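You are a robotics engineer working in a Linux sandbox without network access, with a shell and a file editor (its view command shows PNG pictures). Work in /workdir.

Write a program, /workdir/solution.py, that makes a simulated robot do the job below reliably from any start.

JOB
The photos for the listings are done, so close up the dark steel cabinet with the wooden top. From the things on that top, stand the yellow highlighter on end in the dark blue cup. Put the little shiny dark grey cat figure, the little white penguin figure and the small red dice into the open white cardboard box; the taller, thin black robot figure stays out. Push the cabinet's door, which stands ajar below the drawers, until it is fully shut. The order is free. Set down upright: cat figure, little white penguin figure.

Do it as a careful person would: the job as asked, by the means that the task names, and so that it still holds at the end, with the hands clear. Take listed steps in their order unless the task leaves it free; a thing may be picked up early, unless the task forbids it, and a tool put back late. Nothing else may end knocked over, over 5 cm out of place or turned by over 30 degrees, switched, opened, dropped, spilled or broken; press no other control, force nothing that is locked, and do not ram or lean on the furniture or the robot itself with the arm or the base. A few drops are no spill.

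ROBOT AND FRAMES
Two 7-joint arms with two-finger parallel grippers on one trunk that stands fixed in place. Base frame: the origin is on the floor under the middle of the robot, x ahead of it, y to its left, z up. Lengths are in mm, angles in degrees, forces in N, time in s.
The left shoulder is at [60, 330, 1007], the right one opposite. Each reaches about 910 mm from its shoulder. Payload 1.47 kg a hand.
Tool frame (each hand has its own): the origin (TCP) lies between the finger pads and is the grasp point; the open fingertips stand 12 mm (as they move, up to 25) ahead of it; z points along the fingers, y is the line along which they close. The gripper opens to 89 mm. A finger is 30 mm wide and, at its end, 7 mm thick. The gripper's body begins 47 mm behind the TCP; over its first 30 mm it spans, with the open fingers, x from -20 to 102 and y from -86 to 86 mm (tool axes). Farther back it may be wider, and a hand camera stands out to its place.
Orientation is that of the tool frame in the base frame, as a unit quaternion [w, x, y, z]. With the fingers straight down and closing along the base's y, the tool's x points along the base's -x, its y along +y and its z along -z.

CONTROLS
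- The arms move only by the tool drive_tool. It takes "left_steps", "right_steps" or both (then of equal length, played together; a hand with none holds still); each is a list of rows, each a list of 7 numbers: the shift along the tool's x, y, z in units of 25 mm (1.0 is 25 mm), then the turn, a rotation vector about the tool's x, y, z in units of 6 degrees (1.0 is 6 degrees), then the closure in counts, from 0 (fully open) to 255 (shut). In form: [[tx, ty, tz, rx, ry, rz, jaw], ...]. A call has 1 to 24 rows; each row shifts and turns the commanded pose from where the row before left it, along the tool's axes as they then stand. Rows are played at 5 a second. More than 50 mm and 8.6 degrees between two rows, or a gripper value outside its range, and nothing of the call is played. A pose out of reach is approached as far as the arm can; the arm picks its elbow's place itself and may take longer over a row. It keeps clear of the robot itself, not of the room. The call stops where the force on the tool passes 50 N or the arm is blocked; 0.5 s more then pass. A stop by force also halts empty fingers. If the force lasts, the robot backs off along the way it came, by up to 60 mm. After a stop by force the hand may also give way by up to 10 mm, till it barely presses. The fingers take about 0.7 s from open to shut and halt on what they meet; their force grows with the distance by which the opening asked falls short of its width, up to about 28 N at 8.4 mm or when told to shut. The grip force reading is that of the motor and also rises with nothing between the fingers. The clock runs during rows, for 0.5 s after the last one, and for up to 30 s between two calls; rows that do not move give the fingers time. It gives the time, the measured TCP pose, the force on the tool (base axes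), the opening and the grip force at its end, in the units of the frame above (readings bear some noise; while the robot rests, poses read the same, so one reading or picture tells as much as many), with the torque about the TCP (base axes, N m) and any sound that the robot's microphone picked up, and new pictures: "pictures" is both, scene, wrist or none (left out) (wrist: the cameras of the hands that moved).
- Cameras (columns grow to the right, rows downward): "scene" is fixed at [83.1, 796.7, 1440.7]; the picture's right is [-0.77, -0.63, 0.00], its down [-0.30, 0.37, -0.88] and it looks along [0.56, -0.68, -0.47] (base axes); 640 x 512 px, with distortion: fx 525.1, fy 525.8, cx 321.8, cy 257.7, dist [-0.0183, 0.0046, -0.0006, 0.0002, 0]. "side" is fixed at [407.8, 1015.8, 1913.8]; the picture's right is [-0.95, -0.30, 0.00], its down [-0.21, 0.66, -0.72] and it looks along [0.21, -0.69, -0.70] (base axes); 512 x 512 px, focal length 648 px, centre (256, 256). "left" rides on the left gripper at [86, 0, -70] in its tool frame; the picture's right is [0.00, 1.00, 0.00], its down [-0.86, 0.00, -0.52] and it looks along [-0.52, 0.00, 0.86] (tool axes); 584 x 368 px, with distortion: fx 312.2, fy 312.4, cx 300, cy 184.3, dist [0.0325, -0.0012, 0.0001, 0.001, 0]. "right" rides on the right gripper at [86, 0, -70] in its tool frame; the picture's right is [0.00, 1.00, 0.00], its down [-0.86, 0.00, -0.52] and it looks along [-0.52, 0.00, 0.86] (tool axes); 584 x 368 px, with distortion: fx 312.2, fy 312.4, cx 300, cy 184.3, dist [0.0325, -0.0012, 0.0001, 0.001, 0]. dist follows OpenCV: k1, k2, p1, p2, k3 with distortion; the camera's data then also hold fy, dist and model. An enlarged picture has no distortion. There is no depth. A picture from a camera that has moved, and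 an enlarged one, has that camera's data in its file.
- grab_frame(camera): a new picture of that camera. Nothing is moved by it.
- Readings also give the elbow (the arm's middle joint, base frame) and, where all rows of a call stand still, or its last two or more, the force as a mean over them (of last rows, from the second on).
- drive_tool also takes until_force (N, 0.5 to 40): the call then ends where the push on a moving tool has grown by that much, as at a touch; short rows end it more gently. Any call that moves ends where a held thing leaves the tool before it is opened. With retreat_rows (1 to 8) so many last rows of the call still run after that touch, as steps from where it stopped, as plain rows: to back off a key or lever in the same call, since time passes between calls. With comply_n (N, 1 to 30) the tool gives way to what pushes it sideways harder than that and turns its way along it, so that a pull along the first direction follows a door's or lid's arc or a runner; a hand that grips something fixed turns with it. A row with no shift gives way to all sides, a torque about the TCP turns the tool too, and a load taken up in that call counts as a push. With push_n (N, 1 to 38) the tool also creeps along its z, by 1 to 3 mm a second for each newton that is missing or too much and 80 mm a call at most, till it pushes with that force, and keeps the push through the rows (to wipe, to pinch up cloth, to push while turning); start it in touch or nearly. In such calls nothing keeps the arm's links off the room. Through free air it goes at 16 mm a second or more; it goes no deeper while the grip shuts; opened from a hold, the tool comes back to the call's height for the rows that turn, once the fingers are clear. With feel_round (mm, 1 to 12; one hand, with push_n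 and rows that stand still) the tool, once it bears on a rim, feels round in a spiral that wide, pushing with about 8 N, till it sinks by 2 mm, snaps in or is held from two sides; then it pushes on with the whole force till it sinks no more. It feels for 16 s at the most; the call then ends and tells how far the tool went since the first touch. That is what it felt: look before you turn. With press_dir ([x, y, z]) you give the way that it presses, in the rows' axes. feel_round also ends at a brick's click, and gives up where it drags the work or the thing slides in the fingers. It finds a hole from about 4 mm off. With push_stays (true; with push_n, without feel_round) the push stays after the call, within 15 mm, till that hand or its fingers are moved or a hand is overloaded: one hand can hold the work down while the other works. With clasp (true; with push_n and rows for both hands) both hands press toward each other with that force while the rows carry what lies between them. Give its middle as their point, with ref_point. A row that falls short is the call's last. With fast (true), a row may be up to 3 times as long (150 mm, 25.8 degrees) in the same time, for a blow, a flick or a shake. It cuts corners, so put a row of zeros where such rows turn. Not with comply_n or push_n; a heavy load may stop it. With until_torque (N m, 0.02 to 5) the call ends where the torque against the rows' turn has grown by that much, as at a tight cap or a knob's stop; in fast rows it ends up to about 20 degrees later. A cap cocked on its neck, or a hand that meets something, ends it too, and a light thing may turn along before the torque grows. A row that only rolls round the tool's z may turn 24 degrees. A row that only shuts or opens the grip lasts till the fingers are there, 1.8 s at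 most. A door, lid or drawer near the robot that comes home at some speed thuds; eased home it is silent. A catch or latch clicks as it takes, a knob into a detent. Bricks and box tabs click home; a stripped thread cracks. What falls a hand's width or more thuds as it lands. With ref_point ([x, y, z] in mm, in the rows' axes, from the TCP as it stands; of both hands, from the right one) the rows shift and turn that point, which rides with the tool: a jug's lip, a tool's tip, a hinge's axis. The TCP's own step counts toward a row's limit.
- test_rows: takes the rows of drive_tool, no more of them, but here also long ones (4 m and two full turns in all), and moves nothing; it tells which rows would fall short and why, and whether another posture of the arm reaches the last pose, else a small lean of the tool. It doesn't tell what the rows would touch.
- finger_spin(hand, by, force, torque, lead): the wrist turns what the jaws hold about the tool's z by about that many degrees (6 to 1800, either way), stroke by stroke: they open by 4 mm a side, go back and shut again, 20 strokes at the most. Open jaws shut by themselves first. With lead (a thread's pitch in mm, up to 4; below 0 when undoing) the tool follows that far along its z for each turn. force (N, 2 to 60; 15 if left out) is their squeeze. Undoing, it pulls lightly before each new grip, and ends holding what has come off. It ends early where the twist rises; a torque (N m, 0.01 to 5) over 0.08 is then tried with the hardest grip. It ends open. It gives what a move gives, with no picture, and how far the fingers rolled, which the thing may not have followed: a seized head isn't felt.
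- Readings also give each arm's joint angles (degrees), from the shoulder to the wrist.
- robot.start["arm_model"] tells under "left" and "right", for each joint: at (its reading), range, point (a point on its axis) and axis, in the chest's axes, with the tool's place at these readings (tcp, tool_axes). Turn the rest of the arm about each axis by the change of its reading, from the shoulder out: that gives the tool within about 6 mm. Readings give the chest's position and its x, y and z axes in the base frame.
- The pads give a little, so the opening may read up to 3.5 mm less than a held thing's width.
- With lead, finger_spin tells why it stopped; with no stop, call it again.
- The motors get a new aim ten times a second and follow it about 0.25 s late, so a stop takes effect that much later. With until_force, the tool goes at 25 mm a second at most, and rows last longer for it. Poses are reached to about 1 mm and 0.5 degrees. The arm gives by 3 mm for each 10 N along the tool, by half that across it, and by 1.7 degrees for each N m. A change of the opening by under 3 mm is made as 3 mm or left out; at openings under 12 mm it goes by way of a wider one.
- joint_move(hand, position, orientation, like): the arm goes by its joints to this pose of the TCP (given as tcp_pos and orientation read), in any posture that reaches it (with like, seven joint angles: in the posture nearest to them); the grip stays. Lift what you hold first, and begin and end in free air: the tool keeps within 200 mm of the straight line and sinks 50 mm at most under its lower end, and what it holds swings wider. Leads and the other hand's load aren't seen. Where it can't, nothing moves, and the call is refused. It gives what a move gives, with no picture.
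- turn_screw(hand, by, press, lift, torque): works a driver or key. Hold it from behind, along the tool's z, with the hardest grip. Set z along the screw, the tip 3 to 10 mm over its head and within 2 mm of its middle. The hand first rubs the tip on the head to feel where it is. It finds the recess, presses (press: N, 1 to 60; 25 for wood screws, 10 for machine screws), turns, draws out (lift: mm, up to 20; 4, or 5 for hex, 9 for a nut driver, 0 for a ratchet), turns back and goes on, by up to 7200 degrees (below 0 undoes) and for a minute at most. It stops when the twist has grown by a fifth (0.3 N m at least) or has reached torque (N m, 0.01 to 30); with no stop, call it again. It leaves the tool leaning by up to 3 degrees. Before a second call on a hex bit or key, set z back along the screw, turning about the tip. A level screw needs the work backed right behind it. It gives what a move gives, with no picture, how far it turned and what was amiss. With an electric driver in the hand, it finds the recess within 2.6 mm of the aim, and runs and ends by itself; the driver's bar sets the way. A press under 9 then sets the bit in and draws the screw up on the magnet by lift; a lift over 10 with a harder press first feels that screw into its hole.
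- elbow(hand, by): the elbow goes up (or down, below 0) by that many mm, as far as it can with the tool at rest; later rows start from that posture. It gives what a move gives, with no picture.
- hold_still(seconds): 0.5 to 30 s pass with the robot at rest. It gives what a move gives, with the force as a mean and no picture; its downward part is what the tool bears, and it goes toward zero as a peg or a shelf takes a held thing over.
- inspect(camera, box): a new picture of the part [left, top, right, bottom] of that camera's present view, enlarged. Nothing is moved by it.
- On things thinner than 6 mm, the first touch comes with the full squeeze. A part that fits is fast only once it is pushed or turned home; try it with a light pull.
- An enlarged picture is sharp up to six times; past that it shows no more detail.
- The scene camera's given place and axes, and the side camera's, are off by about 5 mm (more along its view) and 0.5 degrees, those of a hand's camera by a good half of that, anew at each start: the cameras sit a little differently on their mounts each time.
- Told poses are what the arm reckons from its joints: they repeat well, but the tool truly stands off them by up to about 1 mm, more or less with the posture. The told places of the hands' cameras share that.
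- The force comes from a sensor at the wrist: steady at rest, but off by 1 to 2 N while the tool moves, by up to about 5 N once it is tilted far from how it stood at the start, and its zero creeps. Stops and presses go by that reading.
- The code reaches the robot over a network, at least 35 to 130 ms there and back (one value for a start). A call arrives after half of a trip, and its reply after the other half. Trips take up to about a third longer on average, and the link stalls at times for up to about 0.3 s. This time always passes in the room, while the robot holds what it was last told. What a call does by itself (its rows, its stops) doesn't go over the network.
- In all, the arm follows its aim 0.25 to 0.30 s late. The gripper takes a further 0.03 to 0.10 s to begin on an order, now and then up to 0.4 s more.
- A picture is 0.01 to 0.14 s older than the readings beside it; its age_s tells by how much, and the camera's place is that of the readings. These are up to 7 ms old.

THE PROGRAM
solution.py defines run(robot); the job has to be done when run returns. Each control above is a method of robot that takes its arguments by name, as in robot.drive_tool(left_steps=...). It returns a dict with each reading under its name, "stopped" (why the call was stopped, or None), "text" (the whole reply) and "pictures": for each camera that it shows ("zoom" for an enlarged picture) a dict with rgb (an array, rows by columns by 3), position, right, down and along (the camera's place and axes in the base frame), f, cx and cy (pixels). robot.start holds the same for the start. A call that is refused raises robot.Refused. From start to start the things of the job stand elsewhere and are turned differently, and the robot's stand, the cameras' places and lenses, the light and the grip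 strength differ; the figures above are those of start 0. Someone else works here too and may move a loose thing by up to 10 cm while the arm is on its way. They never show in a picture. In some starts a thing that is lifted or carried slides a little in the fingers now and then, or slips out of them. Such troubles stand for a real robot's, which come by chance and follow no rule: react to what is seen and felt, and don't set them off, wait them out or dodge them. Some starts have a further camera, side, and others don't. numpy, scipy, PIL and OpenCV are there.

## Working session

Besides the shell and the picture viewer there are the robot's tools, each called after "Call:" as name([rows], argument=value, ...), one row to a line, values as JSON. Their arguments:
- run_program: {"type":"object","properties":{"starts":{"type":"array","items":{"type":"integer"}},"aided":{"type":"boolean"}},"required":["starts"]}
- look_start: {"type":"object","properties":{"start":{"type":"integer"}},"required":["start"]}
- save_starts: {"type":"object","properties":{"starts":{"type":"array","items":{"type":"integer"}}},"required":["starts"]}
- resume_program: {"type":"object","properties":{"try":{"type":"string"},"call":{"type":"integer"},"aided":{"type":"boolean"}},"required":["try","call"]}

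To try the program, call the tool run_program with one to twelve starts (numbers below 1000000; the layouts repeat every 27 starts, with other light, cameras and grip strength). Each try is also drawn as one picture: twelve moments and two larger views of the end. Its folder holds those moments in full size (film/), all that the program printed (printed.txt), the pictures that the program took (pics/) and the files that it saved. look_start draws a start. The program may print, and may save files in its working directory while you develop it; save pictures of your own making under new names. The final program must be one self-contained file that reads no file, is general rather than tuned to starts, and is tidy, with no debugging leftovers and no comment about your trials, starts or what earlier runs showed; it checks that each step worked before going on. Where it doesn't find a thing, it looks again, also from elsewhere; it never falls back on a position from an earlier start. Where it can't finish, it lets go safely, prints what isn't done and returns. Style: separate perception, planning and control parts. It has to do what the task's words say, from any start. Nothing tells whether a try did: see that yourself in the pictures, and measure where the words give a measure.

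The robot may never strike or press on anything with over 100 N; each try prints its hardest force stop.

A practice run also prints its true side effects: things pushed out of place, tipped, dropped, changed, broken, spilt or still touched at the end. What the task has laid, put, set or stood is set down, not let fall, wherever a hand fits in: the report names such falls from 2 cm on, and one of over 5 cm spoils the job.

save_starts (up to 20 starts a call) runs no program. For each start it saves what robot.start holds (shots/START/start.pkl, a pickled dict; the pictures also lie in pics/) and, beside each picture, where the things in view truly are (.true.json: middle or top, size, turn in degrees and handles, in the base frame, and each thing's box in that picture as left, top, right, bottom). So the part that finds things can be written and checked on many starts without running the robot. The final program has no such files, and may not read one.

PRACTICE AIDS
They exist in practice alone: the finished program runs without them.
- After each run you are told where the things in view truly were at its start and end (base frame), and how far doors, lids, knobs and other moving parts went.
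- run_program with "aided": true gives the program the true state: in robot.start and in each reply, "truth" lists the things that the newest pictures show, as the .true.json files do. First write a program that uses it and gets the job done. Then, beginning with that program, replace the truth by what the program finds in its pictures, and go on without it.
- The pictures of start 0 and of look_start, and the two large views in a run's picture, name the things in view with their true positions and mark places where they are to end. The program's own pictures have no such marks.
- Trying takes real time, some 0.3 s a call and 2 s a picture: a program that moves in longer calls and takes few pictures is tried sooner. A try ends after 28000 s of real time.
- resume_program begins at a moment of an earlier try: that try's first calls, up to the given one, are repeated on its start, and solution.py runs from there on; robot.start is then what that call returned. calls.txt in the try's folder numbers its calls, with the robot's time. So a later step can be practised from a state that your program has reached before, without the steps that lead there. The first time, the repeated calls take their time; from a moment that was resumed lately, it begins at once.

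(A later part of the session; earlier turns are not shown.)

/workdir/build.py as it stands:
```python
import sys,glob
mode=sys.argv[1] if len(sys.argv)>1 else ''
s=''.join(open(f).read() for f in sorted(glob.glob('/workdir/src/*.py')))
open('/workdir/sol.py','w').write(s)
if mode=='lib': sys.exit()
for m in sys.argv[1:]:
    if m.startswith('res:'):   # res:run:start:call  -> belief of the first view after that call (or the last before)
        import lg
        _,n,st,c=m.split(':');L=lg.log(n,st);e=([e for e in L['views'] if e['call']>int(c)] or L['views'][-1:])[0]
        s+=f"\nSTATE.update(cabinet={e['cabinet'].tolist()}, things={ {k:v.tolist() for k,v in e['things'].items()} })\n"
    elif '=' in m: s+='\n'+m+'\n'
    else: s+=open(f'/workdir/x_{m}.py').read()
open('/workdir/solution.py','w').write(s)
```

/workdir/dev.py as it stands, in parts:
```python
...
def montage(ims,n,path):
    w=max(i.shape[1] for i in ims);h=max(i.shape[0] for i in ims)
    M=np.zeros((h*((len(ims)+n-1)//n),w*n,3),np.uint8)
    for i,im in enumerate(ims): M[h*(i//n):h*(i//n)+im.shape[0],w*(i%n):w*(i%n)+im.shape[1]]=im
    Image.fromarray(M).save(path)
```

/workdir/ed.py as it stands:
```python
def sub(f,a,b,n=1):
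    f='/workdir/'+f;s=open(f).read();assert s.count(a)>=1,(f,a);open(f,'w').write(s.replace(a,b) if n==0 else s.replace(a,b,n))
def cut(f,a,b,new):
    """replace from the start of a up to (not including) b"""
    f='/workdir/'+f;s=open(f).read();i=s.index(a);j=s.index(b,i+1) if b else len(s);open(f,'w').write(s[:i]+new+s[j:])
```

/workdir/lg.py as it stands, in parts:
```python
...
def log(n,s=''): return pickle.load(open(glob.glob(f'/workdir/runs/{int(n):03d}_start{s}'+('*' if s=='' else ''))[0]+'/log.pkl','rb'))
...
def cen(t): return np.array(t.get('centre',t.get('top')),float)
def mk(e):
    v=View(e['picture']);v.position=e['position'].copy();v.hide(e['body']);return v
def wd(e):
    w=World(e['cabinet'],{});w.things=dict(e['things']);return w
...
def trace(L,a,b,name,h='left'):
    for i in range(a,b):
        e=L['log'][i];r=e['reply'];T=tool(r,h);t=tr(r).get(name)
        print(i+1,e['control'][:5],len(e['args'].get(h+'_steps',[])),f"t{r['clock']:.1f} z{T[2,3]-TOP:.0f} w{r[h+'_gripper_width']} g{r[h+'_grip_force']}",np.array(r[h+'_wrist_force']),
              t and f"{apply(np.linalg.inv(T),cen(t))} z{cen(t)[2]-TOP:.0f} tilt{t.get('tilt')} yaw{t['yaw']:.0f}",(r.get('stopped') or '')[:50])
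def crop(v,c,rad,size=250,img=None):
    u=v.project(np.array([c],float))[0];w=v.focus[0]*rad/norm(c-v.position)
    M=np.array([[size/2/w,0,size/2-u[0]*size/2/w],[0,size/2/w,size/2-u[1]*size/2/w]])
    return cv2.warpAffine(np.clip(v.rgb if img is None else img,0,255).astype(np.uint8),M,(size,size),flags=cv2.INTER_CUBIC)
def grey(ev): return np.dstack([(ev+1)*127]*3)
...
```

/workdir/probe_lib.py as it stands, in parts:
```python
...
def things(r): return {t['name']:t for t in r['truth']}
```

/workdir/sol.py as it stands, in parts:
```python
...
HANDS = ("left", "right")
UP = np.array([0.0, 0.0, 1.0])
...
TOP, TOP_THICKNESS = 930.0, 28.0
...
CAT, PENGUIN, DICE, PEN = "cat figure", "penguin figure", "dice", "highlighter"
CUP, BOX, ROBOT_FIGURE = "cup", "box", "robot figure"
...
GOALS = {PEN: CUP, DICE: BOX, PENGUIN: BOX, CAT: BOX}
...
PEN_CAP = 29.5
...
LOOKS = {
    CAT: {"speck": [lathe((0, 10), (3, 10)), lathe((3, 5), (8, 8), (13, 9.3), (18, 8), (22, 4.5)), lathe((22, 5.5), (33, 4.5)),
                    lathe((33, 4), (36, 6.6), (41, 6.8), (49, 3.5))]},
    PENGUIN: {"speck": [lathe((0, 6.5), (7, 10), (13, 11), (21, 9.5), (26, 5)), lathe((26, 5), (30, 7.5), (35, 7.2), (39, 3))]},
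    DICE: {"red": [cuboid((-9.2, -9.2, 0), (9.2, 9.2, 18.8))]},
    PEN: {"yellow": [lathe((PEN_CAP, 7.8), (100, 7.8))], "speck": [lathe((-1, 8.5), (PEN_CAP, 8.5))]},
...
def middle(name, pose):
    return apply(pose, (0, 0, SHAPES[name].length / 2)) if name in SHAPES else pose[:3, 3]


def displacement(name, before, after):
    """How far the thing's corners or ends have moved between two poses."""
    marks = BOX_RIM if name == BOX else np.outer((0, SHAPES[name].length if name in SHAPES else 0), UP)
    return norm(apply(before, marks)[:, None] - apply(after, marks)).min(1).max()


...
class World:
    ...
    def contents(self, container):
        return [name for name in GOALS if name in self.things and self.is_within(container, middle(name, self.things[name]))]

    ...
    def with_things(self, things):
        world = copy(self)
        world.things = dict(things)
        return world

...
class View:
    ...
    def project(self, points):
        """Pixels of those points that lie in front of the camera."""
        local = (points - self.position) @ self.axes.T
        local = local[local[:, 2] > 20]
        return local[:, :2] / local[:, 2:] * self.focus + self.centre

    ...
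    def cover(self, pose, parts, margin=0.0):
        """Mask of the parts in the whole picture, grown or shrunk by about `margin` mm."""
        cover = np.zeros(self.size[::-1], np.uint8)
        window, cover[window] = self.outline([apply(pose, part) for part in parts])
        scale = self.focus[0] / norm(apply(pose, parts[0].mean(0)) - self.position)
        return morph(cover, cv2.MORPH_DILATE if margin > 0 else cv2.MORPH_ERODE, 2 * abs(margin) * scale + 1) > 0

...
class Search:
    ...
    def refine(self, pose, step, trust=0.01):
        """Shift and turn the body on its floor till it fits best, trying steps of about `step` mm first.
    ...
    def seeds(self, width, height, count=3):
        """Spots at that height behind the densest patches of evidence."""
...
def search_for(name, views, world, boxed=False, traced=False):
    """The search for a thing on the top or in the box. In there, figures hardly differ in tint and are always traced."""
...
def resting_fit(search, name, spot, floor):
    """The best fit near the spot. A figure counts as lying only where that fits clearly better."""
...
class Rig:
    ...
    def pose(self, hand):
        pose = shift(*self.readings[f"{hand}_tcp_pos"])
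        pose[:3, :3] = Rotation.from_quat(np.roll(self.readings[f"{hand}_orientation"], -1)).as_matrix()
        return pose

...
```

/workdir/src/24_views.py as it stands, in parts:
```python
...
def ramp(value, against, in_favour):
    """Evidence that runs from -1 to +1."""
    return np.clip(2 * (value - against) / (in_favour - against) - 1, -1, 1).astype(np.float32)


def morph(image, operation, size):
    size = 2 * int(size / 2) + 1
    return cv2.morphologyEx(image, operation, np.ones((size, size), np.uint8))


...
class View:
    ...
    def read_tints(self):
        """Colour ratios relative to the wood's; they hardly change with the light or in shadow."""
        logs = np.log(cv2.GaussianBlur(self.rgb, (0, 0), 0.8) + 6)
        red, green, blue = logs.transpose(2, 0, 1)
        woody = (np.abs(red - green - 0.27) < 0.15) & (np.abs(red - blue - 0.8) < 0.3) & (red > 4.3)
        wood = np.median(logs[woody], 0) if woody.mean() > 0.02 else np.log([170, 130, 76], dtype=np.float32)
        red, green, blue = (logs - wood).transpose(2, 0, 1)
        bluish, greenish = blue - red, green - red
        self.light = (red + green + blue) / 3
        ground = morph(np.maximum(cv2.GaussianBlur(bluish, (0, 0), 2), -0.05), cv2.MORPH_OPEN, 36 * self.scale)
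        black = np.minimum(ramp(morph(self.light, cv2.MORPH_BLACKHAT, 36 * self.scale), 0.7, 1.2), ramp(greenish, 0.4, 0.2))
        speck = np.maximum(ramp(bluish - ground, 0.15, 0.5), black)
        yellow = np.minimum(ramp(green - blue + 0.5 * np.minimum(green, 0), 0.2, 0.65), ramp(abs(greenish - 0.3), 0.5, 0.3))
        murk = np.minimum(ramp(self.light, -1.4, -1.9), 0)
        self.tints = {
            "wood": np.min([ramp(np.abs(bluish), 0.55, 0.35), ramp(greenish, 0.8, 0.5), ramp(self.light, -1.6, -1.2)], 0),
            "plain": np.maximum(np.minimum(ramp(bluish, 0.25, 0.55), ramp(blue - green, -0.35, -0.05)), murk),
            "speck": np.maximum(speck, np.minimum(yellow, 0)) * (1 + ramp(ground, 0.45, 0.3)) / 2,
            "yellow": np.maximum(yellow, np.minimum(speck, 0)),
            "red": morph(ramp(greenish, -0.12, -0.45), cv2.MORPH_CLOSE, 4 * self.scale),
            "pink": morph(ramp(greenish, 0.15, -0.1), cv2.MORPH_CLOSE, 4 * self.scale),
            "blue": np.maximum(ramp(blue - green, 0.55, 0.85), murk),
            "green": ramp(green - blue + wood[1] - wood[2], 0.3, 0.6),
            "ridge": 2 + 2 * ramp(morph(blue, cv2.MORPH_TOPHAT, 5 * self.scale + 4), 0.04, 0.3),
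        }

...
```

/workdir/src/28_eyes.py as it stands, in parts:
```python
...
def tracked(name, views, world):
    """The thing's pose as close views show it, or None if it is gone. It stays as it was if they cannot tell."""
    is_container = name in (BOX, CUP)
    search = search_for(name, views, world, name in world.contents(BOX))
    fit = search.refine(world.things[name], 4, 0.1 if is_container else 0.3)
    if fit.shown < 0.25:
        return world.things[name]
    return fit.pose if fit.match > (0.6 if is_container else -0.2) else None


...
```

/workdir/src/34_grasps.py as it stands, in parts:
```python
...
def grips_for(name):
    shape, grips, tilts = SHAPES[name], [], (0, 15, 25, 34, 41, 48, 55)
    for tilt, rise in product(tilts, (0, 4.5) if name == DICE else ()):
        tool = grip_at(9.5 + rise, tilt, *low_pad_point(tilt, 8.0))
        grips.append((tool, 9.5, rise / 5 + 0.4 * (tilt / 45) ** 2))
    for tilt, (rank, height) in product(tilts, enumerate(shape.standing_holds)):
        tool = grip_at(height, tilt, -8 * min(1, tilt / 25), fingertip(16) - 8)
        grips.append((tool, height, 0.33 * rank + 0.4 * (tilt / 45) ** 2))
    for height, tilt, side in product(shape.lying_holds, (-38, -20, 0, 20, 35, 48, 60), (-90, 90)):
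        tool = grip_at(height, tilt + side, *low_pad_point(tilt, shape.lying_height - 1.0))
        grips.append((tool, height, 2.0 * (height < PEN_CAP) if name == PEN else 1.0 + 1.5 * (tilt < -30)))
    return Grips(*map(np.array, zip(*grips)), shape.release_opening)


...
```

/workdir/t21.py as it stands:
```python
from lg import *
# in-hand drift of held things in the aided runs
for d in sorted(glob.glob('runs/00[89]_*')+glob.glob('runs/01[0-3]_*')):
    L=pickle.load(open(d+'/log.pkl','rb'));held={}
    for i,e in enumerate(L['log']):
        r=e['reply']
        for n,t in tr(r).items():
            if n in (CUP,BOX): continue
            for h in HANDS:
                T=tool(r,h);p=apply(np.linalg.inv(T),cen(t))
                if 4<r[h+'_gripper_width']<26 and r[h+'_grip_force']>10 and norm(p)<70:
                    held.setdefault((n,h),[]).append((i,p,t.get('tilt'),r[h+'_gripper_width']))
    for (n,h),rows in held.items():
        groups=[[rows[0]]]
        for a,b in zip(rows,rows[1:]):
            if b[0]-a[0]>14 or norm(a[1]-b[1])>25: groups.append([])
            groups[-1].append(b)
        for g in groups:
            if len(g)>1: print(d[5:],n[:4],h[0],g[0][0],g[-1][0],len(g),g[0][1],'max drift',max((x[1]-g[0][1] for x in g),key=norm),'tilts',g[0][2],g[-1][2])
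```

View /workdir/runs/015_start19/film.png

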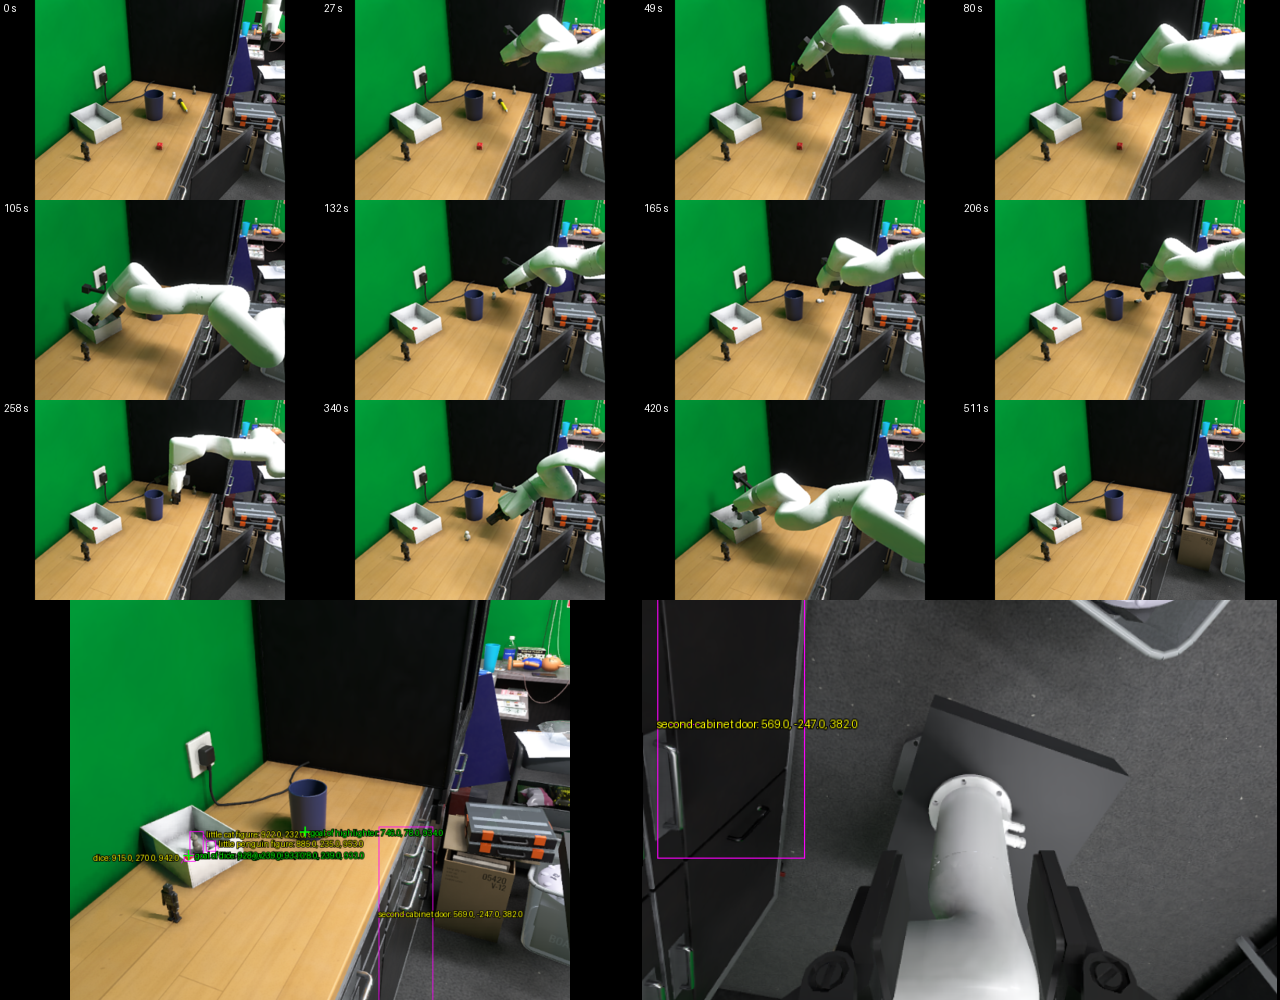

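```bash
cd /workdir && cat > t29.py <<'E'
from lg import *
ims=[]
def show(L,a,b,name):
    for e in L['views']:
        if a<=e['call']<=b and e['camera'] in HANDS and name in e['things']:
            v=mk(e);w=wd(e);S=search_for(name,[v],w,name in w.contents(BOX));f=S.refine(w.things[name],4,0.1 if name in (BOX,CUP) else 0.3)
            print(e['call'],name,f"m{f.match:.2f} sh{f.shown:.2f} disp {displacement(name,w.things[name],f.pose):.1f}",(middle(name,f.pose)-cen(e['truth'][name]))[:2] if name in e['truth'] else '')
            c=middle(name,w.things[name])+(80*UP if name==CUP else 0);r=100 if name in (BOX,CUP) else 45
            ev=grey(S.witnesses[0][1][S.tint]);m=v.cover(f.pose,LOOKS[name][S.tint]).astype(np.uint8);ev[m>cv2.erode(m,np.ones((3,3)))]=(255,0,0)
            ims.extend([crop(v,c,r,250),crop(v,c,r,250,ev)])
if __name__=='__main__':
    show(log(15,2),55,60,DICE);show(log(15,11),34,45,CUP);L=log(15,19);show(L,135,149,PENGUIN);trace(L,142,149,PENGUIN);trace(L,322,329,CAT)
    dev.montage(ims,6,'v/a.png')
E
python3 t29.py
```

```text
55 dice m0.73 sh0.93 disp 4.5 [-1.1  0.3]
59 dice m-0.53 sh0.83 disp 5.0 [-0.8 -0. ]
40 cup m0.91 sh0.85 disp 1.3 [-0.   1.2]
42 cup m0.75 sh0.55 disp 0.2 [-0.2  1.1]
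44 cup m0.56 sh0.27 disp 0.7 [0.2 0.6]
135 penguin figure m1.00 sh0.98 disp 1.3 [-0.5 -0.8]
140 penguin figure m1.00 sh0.99 disp 1.3 [0.5 0. ]
142 penguin figure m1.00 sh0.99 disp 0.6 [ 0.6 -0.4]
144 penguin figure m1.00 sh0.99 disp 0.2 [ 0.7 -0.2]
146 penguin figure m1.00 sh0.98 disp 0.0 [ 0.6 -0.4]
143 drive 5 t181.8 z52 w46.0 g0.0 [ 0.2 -0.1 -0.4] [-15.3  -4.   49.5] z8 tilt94 yaw122 
144 grab_ 0 t181.8 z52 w46.0 g0.0 [ 0.2 -0.1 -0.4] [-15.3  -4.   49.5] z8 tilt94 yaw122 
145 drive 3 t183.2 z41 w46.0 g0.1 [ 0.2 -0.2 -0.2] [-8.4 -2.6 39.8] z8 tilt94 yaw122 
146 grab_ 0 t183.2 z41 w46.0 g0.1 [ 0.2 -0.2 -0.2] [-8.4 -2.6 39.8] z8 tilt94 yaw122 
147 drive 3 t184.5 z32 w46.0 g0.1 [0.4 0.2 0.6] [-3.6 -1.4 31.9] z8 tilt94 yaw122 
148 drive 1 t185.7 z32 w0.0 g18.6 [ 0.3 -0.2 -0.5] [ 2.6 -0.6 38.6] z8 tilt94 yaw149 
149 drive 10 t188.3 z106 w0.0 g18.8 [ 0.3 -0.1 -0.4] [-40.9 -11.2 100.1] z8 tilt94 yaw149 
323 drive 6 t419.6 z105 w13.2 g22.9 [ 0.2 -0.3 -0.7] [-25.    1.   23.7] z71 tilt6 yaw152 
324 grab_ 0 t419.6 z105 w13.2 g22.9 [ 0.2 -0.3 -0.7] [-25.    1.   23.7] z71 tilt6 yaw152 
325 drive 5 t421.3 z82 w13.2 g22.6 [-0.1 -0.3 -0.6] [-24.9   1.   24.4] z48 tilt6 yaw152 
326 grab_ 0 t421.3 z82 w13.2 g22.6 [-0.1 -0.3 -0.6] [-24.9   1.   24.4] z48 tilt6 yaw152 
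327 drive 20 t426.1 z63 w13.2 g23.6 [ 0.1 -0.3  2.5] [-24.5   1.2  24.2] z29 tilt6 yaw151 
328 drive 1 t427.1 z59 w23.6 g0.1 [ 0.2 -0.4 -0.4] [-22.2  -1.7  23.1] z28 tilt0 yaw151 
329 drive 10 t429.7 z134 w23.6 g0.0 [ 0.3 -0.5 -0.4] [-75.5   0.   79.4] z28 tilt0 yaw151 
```

View /workdir/v/a.png

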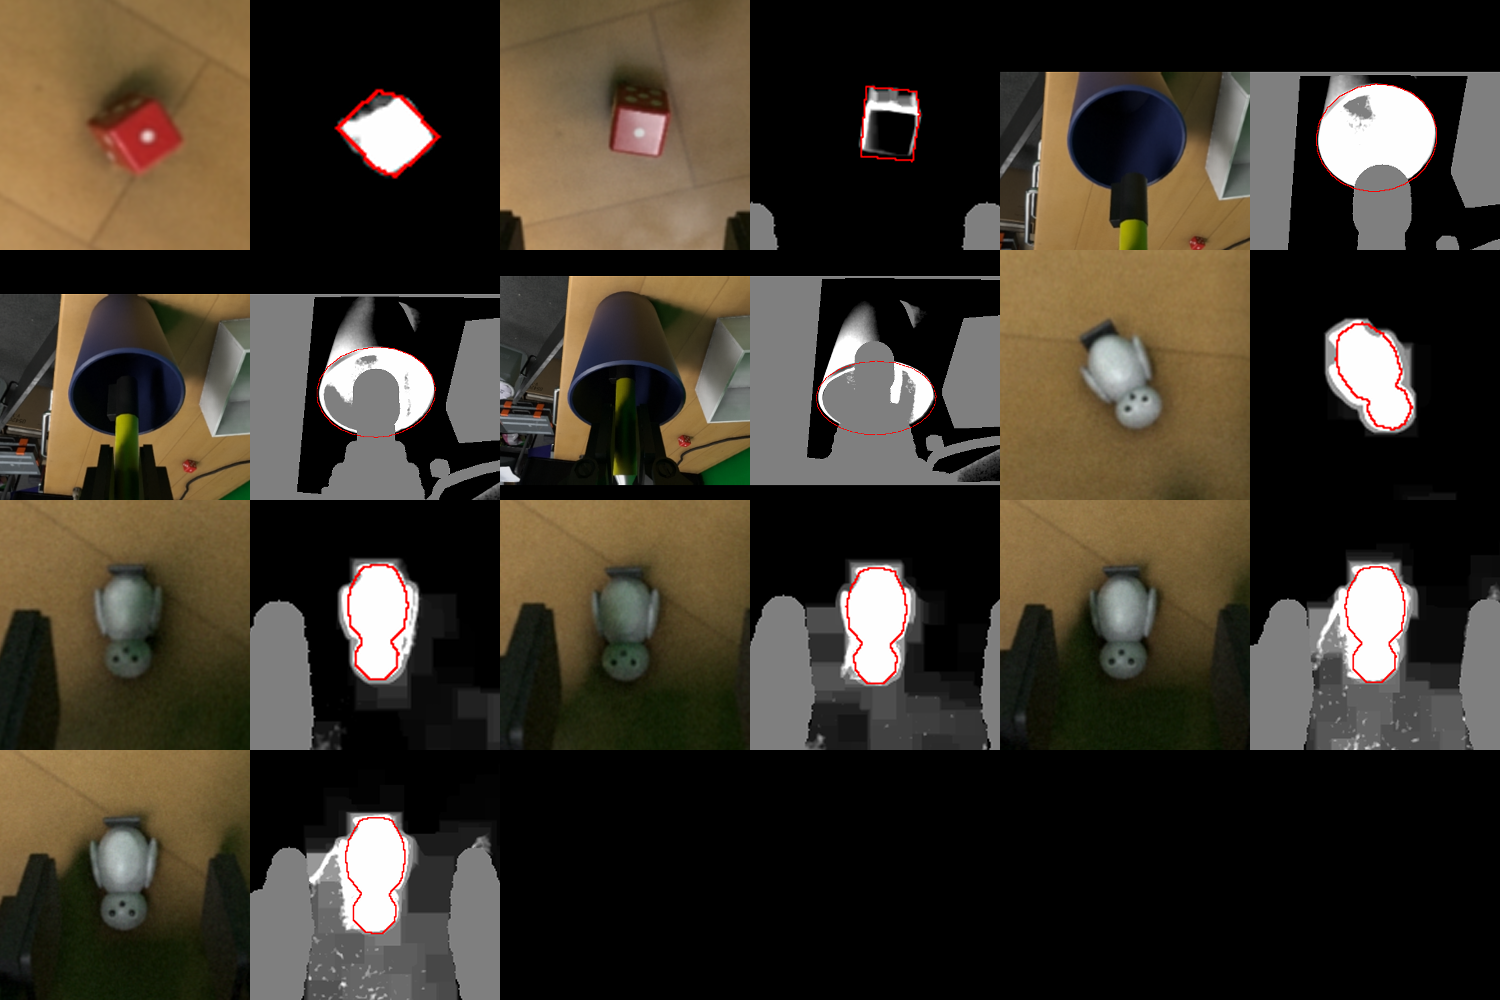

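```bash
cd /workdir && cat > e1.py <<'E'
from ed import *
sub('src/24_views.py','''"red": morph(ramp(greenish, -0.12, -0.45), cv2.MORPH_CLOSE, 4 * self.scale),''','''"red": np.maximum(morph(ramp(greenish, -0.12, -0.45), cv2.MORPH_CLOSE, 4 * self.scale), np.minimum(speck, 0)),''')
sub('src/28_eyes.py','''fit.match > (0.6 if is_container else -0.2)''','''fit.match > {BOX: 0.6, CUP: 0.15}.get(name, -0.2)''')
sub('src/28_eyes.py','''    is_container = name in (BOX, CUP)
''','')
sub('src/28_eyes.py','0.1 if is_container else 0.3','0.3 if name in GOALS else 0.1')
sub('src/34_grasps.py','''        grips.append((tool, height, 2.0 * (height < PEN_CAP) if name == PEN else 1.0 + 1.5 * (tilt < -30)))''','''        cost = 2.0 * (height < PEN_CAP) if name == PEN else 1.0 + 1.5 * (tilt < -30) + 4.0 * (height > shape.length / 2)
        grips.append((tool, height, cost))''')
E
python3 e1.py; python3 build.py dev; python3 t29.py | head -5
```

```text
55 dice m0.82 sh0.87 disp 4.4 [-1.   0.6]
59 dice m0.01 sh0.43 disp 6.2 [1.6 1.4]
40 cup m0.91 sh0.85 disp 1.3 [-0.   1.2]
42 cup m0.75 sh0.55 disp 0.2 [-0.2  1.1]
44 cup m0.56 sh0.27 disp 0.7 [0.2 0.6]
```

Call:
run_program(starts=[33,40,51,27,44,48], aided=true)

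```text
start 33: the program ran to its end; ended at 416 s after 275 calls; force stops 0; side effects: none; picture: runs/016_start33/film.png
truly, at the start (base frame, mm): highlighter middle [583.0, -244.0, 937.0], turned -86.0 degrees; pen cup top [850.0, -77.0, 934.0], turned -158.0 degrees; little cat figure middle [753.0, -365.0, 955.0], turned 47.0 degrees; open white box top [804.0, 89.0, 933.0], turned 86.0 degrees; little penguin figure middle [647.0, -284.0, 950.0], turned -132.0 degrees; dice middle [712.0, -92.0, 939.0], turned -55.0 degrees; second cabinet door middle [434.0, -421.0, 382.0], turned to 25.0 degrees (shut 0.0, open 110.0); light tent button middle [497.0, -485.0, 1130.0], slid to -0.0 (shut 0.0, open 2.0)
truly, at the end (base frame, mm): highlighter middle [858.0, -58.0, 983.0], turned -80.0 degrees; little cat figure middle [784.0, 51.0, 958.0], turned 113.0 degrees; open white box top [804.0, 88.0, 933.0], turned 86.0 degrees; little penguin figure middle [823.0, 57.0, 953.0], turned -98.0 degrees; dice middle [810.0, 98.0, 942.0], turned -2.0 degrees; second cabinet door middle [569.0, -447.0, 382.0], turned to -0.0 degrees (shut 0.0, open 110.0); light tent button middle [497.0, -485.0, 1130.0], slid to -0.0 (shut 0.0, open 2.0)
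truly, parts that move: second cabinet door turns from 0 (shut) to 110 (open) degrees: 25 at the start, -0 to 25 on the way, -0 at the end; light tent button slides from 0 (shut) to 2 (open) mm: -0 at the start, -0 to -0 on the way, -0 at the end; turntable button slides from 0 (shut) to 2 (open) mm: -0 at the start, -0 to -0 on the way, -0 at the end; third cabinet shallow drawer slides from 0 (shut) to 320 (open) mm: 0 at the start, 0 to 0 on the way, 0 at the end; turntable plate turns from 0 (shut) to 360 (open) degrees: -0 at the start, -0 to -0 on the way, -0 at the end; second cabinet shallow drawer slides from 0 (shut) to 320 (open) mm: 0 at the start, 0 to 0 on the way, 0 at the end; second cabinet tool drawer slides from 0 (shut) to 320 (open) mm: 0 at the start, 0 to 0 on the way, 0 at the end; second cabinet lowest drawer slides from 0 (shut) to 320 (open) mm: 0 at the start, 0 to 0 on the way, 0 at the end
All done.

start 40: the program ran to its end; ended at 429 s after 291 calls; force stops 0; side effects: none; picture: runs/016_start40/film.png
truly, at the start (base frame, mm): highlighter middle [726.0, -14.0, 937.0], turned 139.0 degrees; pen cup top [700.0, 242.0, 934.0], turned 137.0 degrees; little cat figure middle [760.0, -272.0, 955.0], turned -160.0 degrees; open white box top [921.0, 92.0, 933.0], turned -4.0 degrees; little penguin figure middle [706.0, -95.0, 950.0], turned 149.0 degrees; dice middle [704.0, 138.0, 939.0], turned -121.0 degrees; second cabinet door middle [434.0, -321.0, 382.0], turned to 25.0 degrees (shut 0.0, open 110.0); light tent button middle [497.0, -385.0, 1130.0], slid to -0.0 (shut 0.0, open 2.0)
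truly, at the end (base frame, mm): highlighter middle [712.0, 246.0, 983.0], turned 14.0 degrees; pen cup top [700.0, 242.0, 934.0], turned 137.0 degrees; little cat figure middle [923.0, 112.0, 958.0], turned -79.0 degrees; open white box top [921.0, 92.0, 933.0], turned -4.0 degrees; little penguin figure middle [878.0, 120.0, 953.0], turned -151.0 degrees; dice middle [895.0, 81.0, 942.0], turned 161.0 degrees; second cabinet door middle [569.0, -347.0, 382.0], turned to -0.0 degrees (shut 0.0, open 110.0); light tent button middle [497.0, -385.0, 1130.0], slid to -0.0 (shut 0.0, open 2.0)
truly, parts that move: second cabinet door turns from 0 (shut) to 110 (open) degrees: 25 at the start, -0 to 25 on the way, -0 at the end; light tent button slides from 0 (shut) to 2 (open) mm: -0 at the start, -0 to -0 on the way, -0 at the end; turntable button slides from 0 (shut) to 2 (open) mm: -0 at the start, -0 to -0 on the way, -0 at the end; third cabinet shallow drawer slides from 0 (shut) to 320 (open) mm: 0 at the start, 0 to 0 on the way, 0 at the end; second cabinet shallow drawer slides from 0 (shut) to 320 (open) mm: 0 at the start, 0 to 0 on the way, 0 at the end; third cabinet tool drawer slides from 0 (shut) to 320 (open) mm: 0 at the start, 0 to 0 on the way, 0 at the end; third cabinet lowest drawer slides from 0 (shut) to 320 (open) mm: 0 at the start, 0 to 0 on the way, 0 at the end; second cabinet tool drawer slides from 0 (shut) to 320 (open) mm: 0 at the start, 0 to 0 on the way, 0 at the end
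All done.

start 51: the program ran to its end; ended at 363 s after 245 calls; force stops 0; side effects: none; picture: runs/016_start51/film.png
truly, at the start (base frame, mm): highlighter middle [844.0, 65.0, 937.0], turned -91.0 degrees; pen cup top [747.0, 31.0, 934.0], turned 36.0 degrees; little cat figure middle [626.0, -106.0, 955.0], turned 11.0 degrees; open white box top [868.0, 244.0, 933.0], turned 123.0 degrees; little penguin figure middle [588.0, -141.0, 950.0], turned 86.0 degrees; dice middle [665.0, 189.0, 939.0], turned -156.0 degrees; second cabinet door middle [434.0, -171.0, 382.0], turned to 25.0 degrees (shut 0.0, open 110.0); light tent button middle [497.0, -235.0, 1130.0], slid to -0.0 (shut 0.0, open 2.0); turntable button middle [560.0, -415.0, 988.0], slid to -0.0 (shut 0.0, open 2.0); turntable plate middle [655.0, -415.0, 1020.0], turned to -0.0 degrees (shut 0.0, open 360.0)
truly, at the end (base frame, mm): highlighter middle [760.0, 39.0, 982.0], turned 173.0 degrees; pen cup top [747.0, 31.0, 934.0], turned 36.0 degrees; little cat figure middle [886.0, 216.0, 958.0], turned 31.0 degrees; open white box top [868.0, 244.0, 933.0], turned 123.0 degrees; little penguin figure middle [841.0, 266.0, 953.0], turned -135.0 degrees; dice middle [883.0, 255.0, 942.0], turned -178.0 degrees; second cabinet door middle [569.0, -197.0, 382.0], turned to -0.0 degrees (shut 0.0, open 110.0)
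truly, parts that move: second cabinet door turns from 0 (shut) to 110 (open) degrees: 25 at the start, -0 to 25 on the way, -0 at the end; light tent button slides from 0 (shut) to 2 (open) mm: -0 at the start, -0 to -0 on the way, -0 at the end; turntable button slides from 0 (shut) to 2 (open) mm: -0 at the start, -0 to -0 on the way, -0 at the end; turntable plate turns from 0 (shut) to 360 (open) degrees: -0 at the start, -0 to -0 on the way, -0 at the end; third cabinet shallow drawer slides from 0 (shut) to 320 (open) mm: 0 at the start, 0 to 0 on the way, 0 at the end; second cabinet shallow drawer slides from 0 (shut) to 320 (open) mm: 0 at the start, 0 to 0 on the way, 0 at the end; second cabinet tool drawer slides from 0 (shut) to 320 (open) mm: 0 at the start, 0 to 0 on the way, 0 at the end; third cabinet tool drawer slides from 0 (shut) to 320 (open) mm: 0 at the start, 0 to 0 on the way, 0 at the end
All done.

start 27: the program ran to its end; ended at 343 s after 236 calls; force stops 0; side effects: none; picture: runs/016_start27/film.png
truly, at the start (base frame, mm): highlighter middle [578.0, 32.0, 937.0], turned 84.0 degrees; pen cup top [673.0, 447.0, 934.0], turned 20.0 degrees; little cat figure middle [640.0, -75.0, 955.0], turned -118.0 degrees; open white box top [917.0, 339.0, 933.0], turned -143.0 degrees; little penguin figure middle [746.0, -67.0, 950.0], turned 51.0 degrees; dice middle [694.0, 354.0, 939.0], turned 93.0 degrees; second cabinet door middle [434.0, -121.0, 382.0], turned to 25.0 degrees (shut 0.0, open 110.0); light tent button middle [497.0, -185.0, 1130.0], slid to -0.0 (shut 0.0, open 2.0)
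truly, at the end (base frame, mm): highlighter middle [682.0, 442.0, 983.0], turned -20.0 degrees; little cat figure middle [871.0, 332.0, 958.0], turned -4.0 degrees; open white box top [917.0, 339.0, 933.0], turned -143.0 degrees; little penguin figure middle [926.0, 351.0, 953.0], turned 76.0 degrees; dice middle [912.0, 313.0, 942.0], turned 9.0 degrees; second cabinet door middle [569.0, -147.0, 382.0], turned to -0.0 degrees (shut 0.0, open 110.0)
truly, parts that move: second cabinet door turns from 0 (shut) to 110 (open) degrees: 25 at the start, -0 to 25 on the way, -0 at the end; light tent button slides from 0 (shut) to 2 (open) mm: -0 at the start, -0 to -0 on the way, -0 at the end; turntable button slides from 0 (shut) to 2 (open) mm: -0 at the start, -0 to -0 on the way, -0 at the end; turntable plate turns from 0 (shut) to 360 (open) degrees: -0 at the start, -0 to -0 on the way, -0 at the end; third cabinet shallow drawer slides from 0 (shut) to 320 (open) mm: 0 at the start, 0 to 0 on the way, 0 at the end; second cabinet shallow drawer slides from 0 (shut) to 320 (open) mm: 0 at the start, 0 to 0 on the way, 0 at the end; second cabinet tool drawer slides from 0 (shut) to 320 (open) mm: 0 at the start, 0 to 0 on the way, 0 at the end; second cabinet lowest drawer slides from 0 (shut) to 320 (open) mm: 0 at the start, 0 to 0 on the way, 0 at the end
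All done.

start 44: the program ran to its end; ended at 445 s after 315 calls; force stops 0; side effects: none; picture: runs/016_start44/film.png
truly, at the start (base frame, mm): highlighter middle [771.0, 41.0, 937.0], turned -99.0 degrees; pen cup top [654.0, 305.0, 934.0], turned 110.0 degrees; little cat figure middle [694.0, 104.0, 955.0], turned -173.0 degrees; open white box top [922.0, 257.0, 933.0], turned 68.0 degrees; little penguin figure middle [690.0, -96.0, 950.0], turned 23.0 degrees; dice middle [759.0, 236.0, 939.0], turned -52.0 degrees; second cabinet door middle [484.0, -171.0, 382.0], turned to 25.0 degrees (shut 0.0, open 110.0); light tent button middle [547.0, -235.0, 1130.0], slid to -0.0 (shut 0.0, open 2.0); brush cup middle [654.0, 305.0, 985.0], turned 110.0 degrees
truly, at the end (base frame, mm): highlighter middle [672.0, 311.0, 982.0], turned 150.0 degrees; little cat figure middle [878.0, 217.0, 958.0], turned -162.0 degrees; open white box top [922.0, 257.0, 933.0], turned 68.0 degrees; little penguin figure middle [930.0, 280.0, 953.0], turned 18.0 degrees; dice middle [912.0, 243.0, 942.0], turned -102.0 degrees; second cabinet door middle [619.0, -197.0, 382.0], turned to -0.0 degrees (shut 0.0, open 110.0)
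truly, parts that move: second cabinet door turns from 0 (shut) to 110 (open) degrees: 25 at the start, -0 to 25 on the way, -0 at the end; light tent button slides from 0 (shut) to 2 (open) mm: -0 at the start, -0 to -0 on the way, -0 at the end; third cabinet shallow drawer slides from 0 (shut) to 320 (open) mm: 0 at the start, 0 to 0 on the way, 0 at the end; second cabinet shallow drawer slides from 0 (shut) to 320 (open) mm: 0 at the start, 0 to 0 on the way, 0 at the end; second cabinet tool drawer slides from 0 (shut) to 320 (open) mm: 0 at the start, 0 to 0 on the way, 0 at the end; second cabinet lowest drawer slides from 0 (shut) to 320 (open) mm: 0 at the start, 0 to 0 on the way, 0 at the end; third cabinet tool drawer slides from 0 (shut) to 320 (open) mm: 0 at the start, 0 to 0 on the way, 0 at the end; third cabinet lowest drawer slides from 0 (shut) to 320 (open) mm: 0 at the start, 0 to 0 on the way, 0 at the end
Looking again, since the dice is not where it was
All done.

start 48: the program ran to its end; ended at 386 s after 266 calls; force stops 0; side effects: none; picture: runs/016_start48/film.png
truly, at the start (base frame, mm): highlighter middle [605.0, -81.0, 937.0], turned 95.0 degrees; pen cup top [651.0, 163.0, 934.0], turned -88.0 degrees; little cat figure middle [569.0, -279.0, 955.0], turned 48.0 degrees; open white box top [906.0, 88.0, 933.0], turned -170.0 degrees; little penguin figure middle [648.0, -179.0, 950.0], turned 91.0 degrees; dice middle [833.0, -98.0, 939.0], turned -72.0 degrees; second cabinet door middle [434.0, -321.0, 382.0], turned to 25.0 degrees (shut 0.0, open 110.0); light tent button middle [497.0, -385.0, 1130.0], slid to -0.0 (shut 0.0, open 2.0); brush cup middle [651.0, 163.0, 985.0], turned -88.0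 degrees
truly, at the end (base frame, mm): highlighter middle [664.0, 167.0, 983.0], turned 24.0 degrees; little cat figure middle [857.0, 103.0, 958.0], turned 85.0 degrees; open white box top [906.0, 88.0, 933.0], turned -170.0 degrees; little penguin figure middle [904.0, 96.0, 953.0], turned 87.0 degrees; dice middle [874.0, 62.0, 942.0], turned -106.0 degrees; second cabinet door middle [569.0, -346.0, 382.0], turned to -0.0 degrees (shut 0.0, open 110.0); light tent button middle [497.0, -385.0, 1130.0], slid to -0.0 (shut 0.0, open 2.0)
truly, parts that move: second cabinet door turns from 0 (shut) to 110 (open) degrees: 25 at the start, -0 to 25 on the way, -0 at the end; light tent button slides from 0 (shut) to 2 (open) mm: -0 at the start, -0 to -0 on the way, -0 at the end; turntable button slides from 0 (shut) to 2 (open) mm: -0 at the start, -0 to -0 on the way, -0 at the end; third cabinet shallow drawer slides from 0 (shut) to 320 (open) mm: 0 at the start, 0 to 0 on the way, 0 at the end; second cabinet shallow drawer slides from 0 (shut) to 320 (open) mm: 0 at the start, 0 to 0 on the way, 0 at the end; third cabinet tool drawer slides from 0 (shut) to 320 (open) mm: 0 at the start, 0 to 0 on the way, 0 at the end; second cabinet tool drawer slides from 0 (shut) to 320 (open) mm: 0 at the start, 0 to 0 on the way, 0 at the end; third cabinet lowest drawer slides from 0 (shut) to 320 (open) mm: 0 at the start, 0 to 0 on the way, 0 at the end
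All done.
```

```bash
cd /workdir; cp -r src src_v1; for s in 33 40 51 27 44 48; do echo "== $s"; grep -E "X |STOP|HEARD|pick|touch|TILT|MISS" runs/016_start$s/notes.txt | sed -e 's/ rest False//' -e 's/  */ /g' | tr '\n' ';' ; echo; done; sed -i "s#glob.glob('runs/00\[89\]_\*')+glob.glob('runs/01\[0-3\]_\*')#glob.glob('runs/'+__import__('sys').argv[1]+'_*')#" t21.py; sed -i 's/if len(g)>1:/if len(g)>4 and (max(norm(x[1]-g[0][1]) for x in g)>2.5 or n in FIGURES and max(x[2] for x in g[:1]+g[-1:])>4):/' t21.py; python3 t21.py '01[56]'
```

```text
== 33
46 #17 pick X the highlighter is a little off;62 #35 pick high r cost 9.1 w16.0 h86;81 touch False dz-0.2 w16.0;124 #66 pick dice l cost 0.3 w19.0 h32;141 touch False dz1.4 w19.0;192 #126 pick peng l cost 1.1 w16.3 h51;208 touch False dz1.5 w16.3;274 #179 pick cat r cost 1.1 w16.7 h60;288 touch False dz2.2 w16.7;
== 40
45 #19 pick high l cost 3.6 w22.4 h20;66 touch False dz0.7 w22.4;101 #56 pick dice l cost 4.5 w19.2 h31;118 touch False dz-1.3 w19.2;166 #108 pick peng l cost 3.7 w15.1 h53;181 touch False dz0.9 w14.9;244 #159 pick cat r cost 6.4 w15.9 h55 rest True;254 touch False dz1.8 w15.9;306 #212 pick cat l cost 3.1 w16.5 h58;320 touch False dz1.3 w16.5;
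== 51
22 #0 survey cat[1,-3] pen/L[0,-7]!TILT0 dic[1,0] hig/L[1,-2] rob[850,452] cup[1,-1] box[2,1];44 #19 pick high l cost 10.2 w15.9 h85;63 touch False dz1.4 w15.9;98 #55 pick dice l cost 1.3 w18.9 h32;115 touch True dz1.7 w18.9;176 #110 pick peng l cost 1.1 w14.4 h53;198 touch False dz2.7 w14.1;256 #175 pick cat l cost 0.5 w15.3 h54;272 touch False dz1.2 w14.7;
== 27
42 #16 pick high l cost 3.6 w22.1 h20;72 touch False dz-0.5 w22.1;105 #59 pick dice l cost 3.3 w19.2 h32;121 touch False dz0.3 w18.9;166 #112 pick peng l cost 2.4 w16.0 h52;181 touch False dz1.6 w15.4;227 #160 pick cat l cost 1.3 w14.7 h59;244 touch False dz1.6 w14.7;
== 44
41 #17 pick high l cost 6.1 w16.0 h86;61 touch False dz0.5 w16.0;81 #51 pick X the dice is not where it was;175 #117 pick dice l cost 4.1 w19.3 h32;191 touch False dz0.4 w19.3;244 #172 pick peng l cost 3.9 w14.3 h52;261 touch False dz2.2 w14.3;321 #229 pick cat l cost 2.4 w15.1 h60;334 touch False dz1.5 w15.1;
== 48
43 #18 pick high l cost 4.0 w22.4 h20;63 touch False dz0.1 w22.4;107 #56 pick dice r cost 7.6 w19.0 h32 rest True;119 touch False dz1.4 w18.7;156 #87 pick dice l cost 4.2 w18.7 h32;169 touch False dz1.1 w18.7;210 #142 pick peng l cost 3.5 w16.0 h52;223 touch False dz2.1 w16.0;268 #189 pick cat l cost 1.9 w16.7 h60;281 touch False dz1.1 w16.7;
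015_start11 dice r 99 109 11 [-10.   -2.5  20.5] max drift [-2.9  1.   3.4] tilts 0 2
015_start19 peng l 232 239 8 [-1.6 -0.1 31.4] max drift [ 0.8 -0.7  0.4] tilts 94 3
015_start19 peng r 192 198 7 [13.8  0.9 17.8] max drift [-0.3 -0.8  0.1] tilts 94 94
015_start19 cat  l 315 326 12 [-23.2   2.3  23.6] max drift [-1.7 -1.3  0.7] tilts 0 6
015_start2 peng l 138 149 12 [-2.1 -0.3 10. ] max drift [-0.6 -0.1  0.4] tilts 4 5
015_start2 dice l 83 94 12 [-0.4  0.  16.5] max drift [-1.5 -0.3  3.3] tilts 0 0
016_start27 high l 30 49 20 [ 6.9 -0.2 49.7] max drift [-2.5 -0.1 -0.3] tilts 7 78
016_start44 high l 31 45 15 [-7.3  2.4 37.3] max drift [-0.9  1.9 -1.8] tilts 15 67
016_start48 peng l 154 165 12 [-20.3  -0.2  25.9] max drift [ 0.6 -0.9  0.2] tilts 5 5
016_start51 peng l 128 143 16 [-17.6   0.1  27.2] max drift [-1.4  1.6  0.5] tilts 2 6
```

```bash
cd /workdir && sed -n 6,16p runs/016_start44/notes.txt; cat > t30.py <<'E'
from t29 import *
L=log(16,44);show(L,51,62,DICE)
for e in L['views']:
    if 62<e['call']<117 and e['tag']=='survey':
        v=mk(e);c=cen(e['truth'][DICE])
        u=v.project(c[None])
        if len(u) and (u>0).all() and (u<v.size).all(): print(e['call'],u);ims.extend([crop(v,c,45,250),crop(v,c,45,250,grey(v.tints['red']*v.clear))])
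dev.montage(ims[:18],6,'v/a.png')
E
python3 t30.py
```

```text
69 #48 look_into_cup  cup[0,0] hig[-18,-6]
81 #51 pick X the dice is not where it was
107 #69 look_into_box  box[1,1] missing ['highlighter', 'cup']
151 #101 look_into_box  box[1,1] missing ['highlighter']
156 #113 look_into_cup  cup[1,0] hig[-17,-6]
156 #60 survey  cat[2,3] pen[3,1] dic[2,1] hig[-17,-6] rob[900,451] cup[1,0] box[1,1]
175 #117 pick dice l cost 4.1 w19.3 h32 rest False
191    touch False dz0.4 w19.3
194 #132 set_down  dic[0,3] tilt 0
210 #145 look_into_box  box[0,1] dic[-2,2] missing []
227 #158 examine  pen[1,0]
51 dice m0.96 sh0.75 disp 0.7 [1.9 0.8]
57 dice m0.98 sh0.94 disp 1.1 [0.3 0.7]
59 dice m-1.00 sh1.00 disp 0.0 [-5.7 52.7]
65 [[478.  237.7]]
67 [[316.8 220.6]]
69 [[166.4 280.6]]
85 [[ 54.2 285.8]]
91 [[290.  146.8]]
97 [[539.1 171.8]]
```

View /workdir/v/a.png

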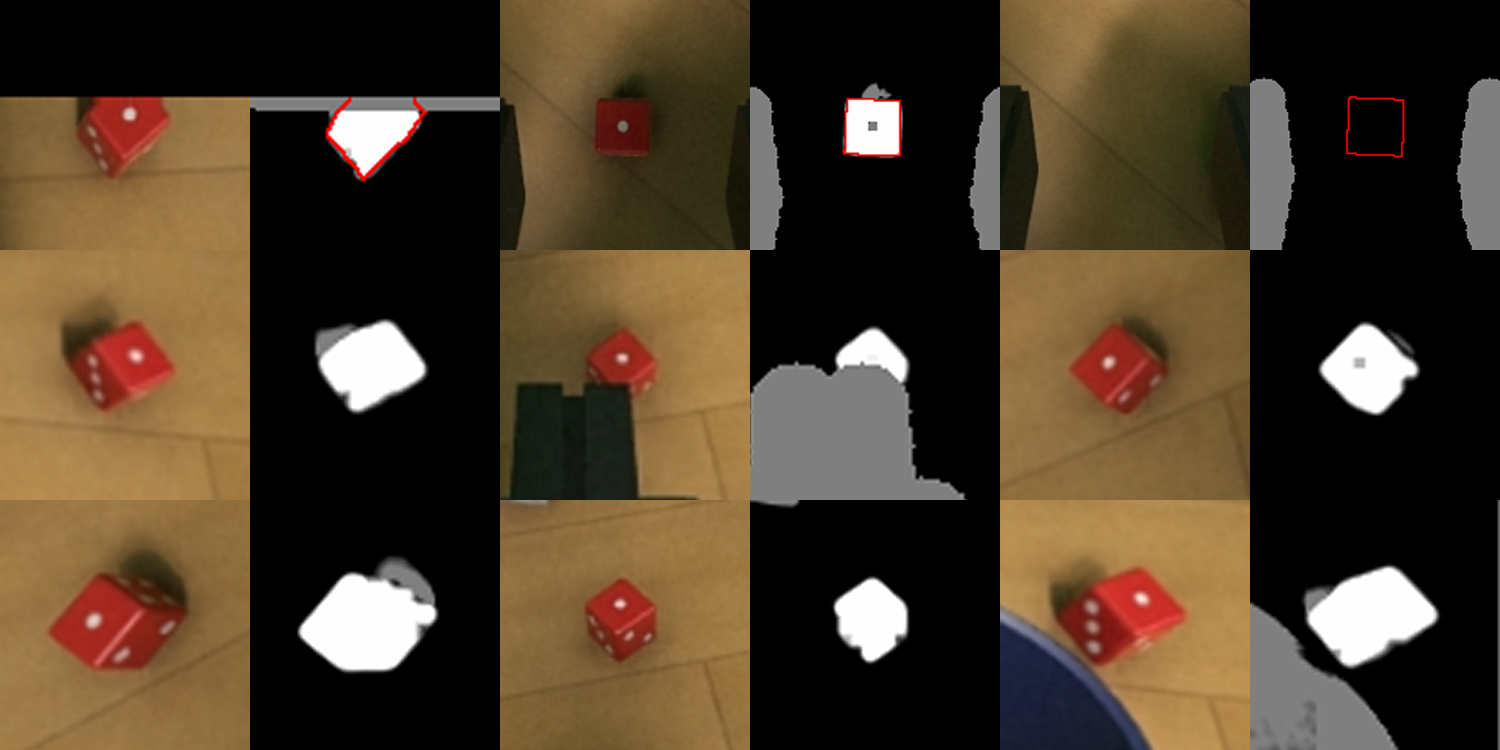

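```bash
cd /workdir && cat > t31.py <<'E'
from lg import *
L=log(16,44);ims=[]
for lo,hi in ((0,17),(60,69)):
    E=[e for e in L['views'] if lo<e['call']<=hi and e['tag']=='survey'];views=[mk(e) for e in E];w=wd(E[-1]).with_things({})
    S=search_for(CUP,views,w);sd=S.seeds(60,TOP+105);print(sd)
    for s in sd: f=resting_fit(S,CUP,s,TOP);print(f.pose[:2,3],f[1:])
    for v,m in S.witnesses: ims+=[v.rgb.astype(np.uint8)[::1,::1],grey(m['blue']).astype(np.uint8)]
dev.montage([cv2.resize(i,None,fx=.66,fy=.66) for i in ims],4,'v/a.png')
E
python3 t31.py
```

```text
[array([ 661.2,  285.6, 1035. ])]
[654.1 305.4] (13502.260009765625, 0.9686791857513796, np.float64(-1.2005404472351073), np.float64(0.5454682098301518), np.float64(0.5310386291898391))
[array([ 670.1,  287.2, 1035. ]), array([ 651.4,  349.7, 1035. ])]
[654.6 305.6] (16221.628662109375, 0.6995710686380726, np.float64(-1.0843878507614138), np.float64(0.5455494951839387), np.float64(0.3995590112568179))
[654.6 305.7] (16223.02099609375, 0.700872774137161, np.float64(-1.0843878507614138), np.float64(0.5454968041836141), np.float64(0.400116211504939))
```

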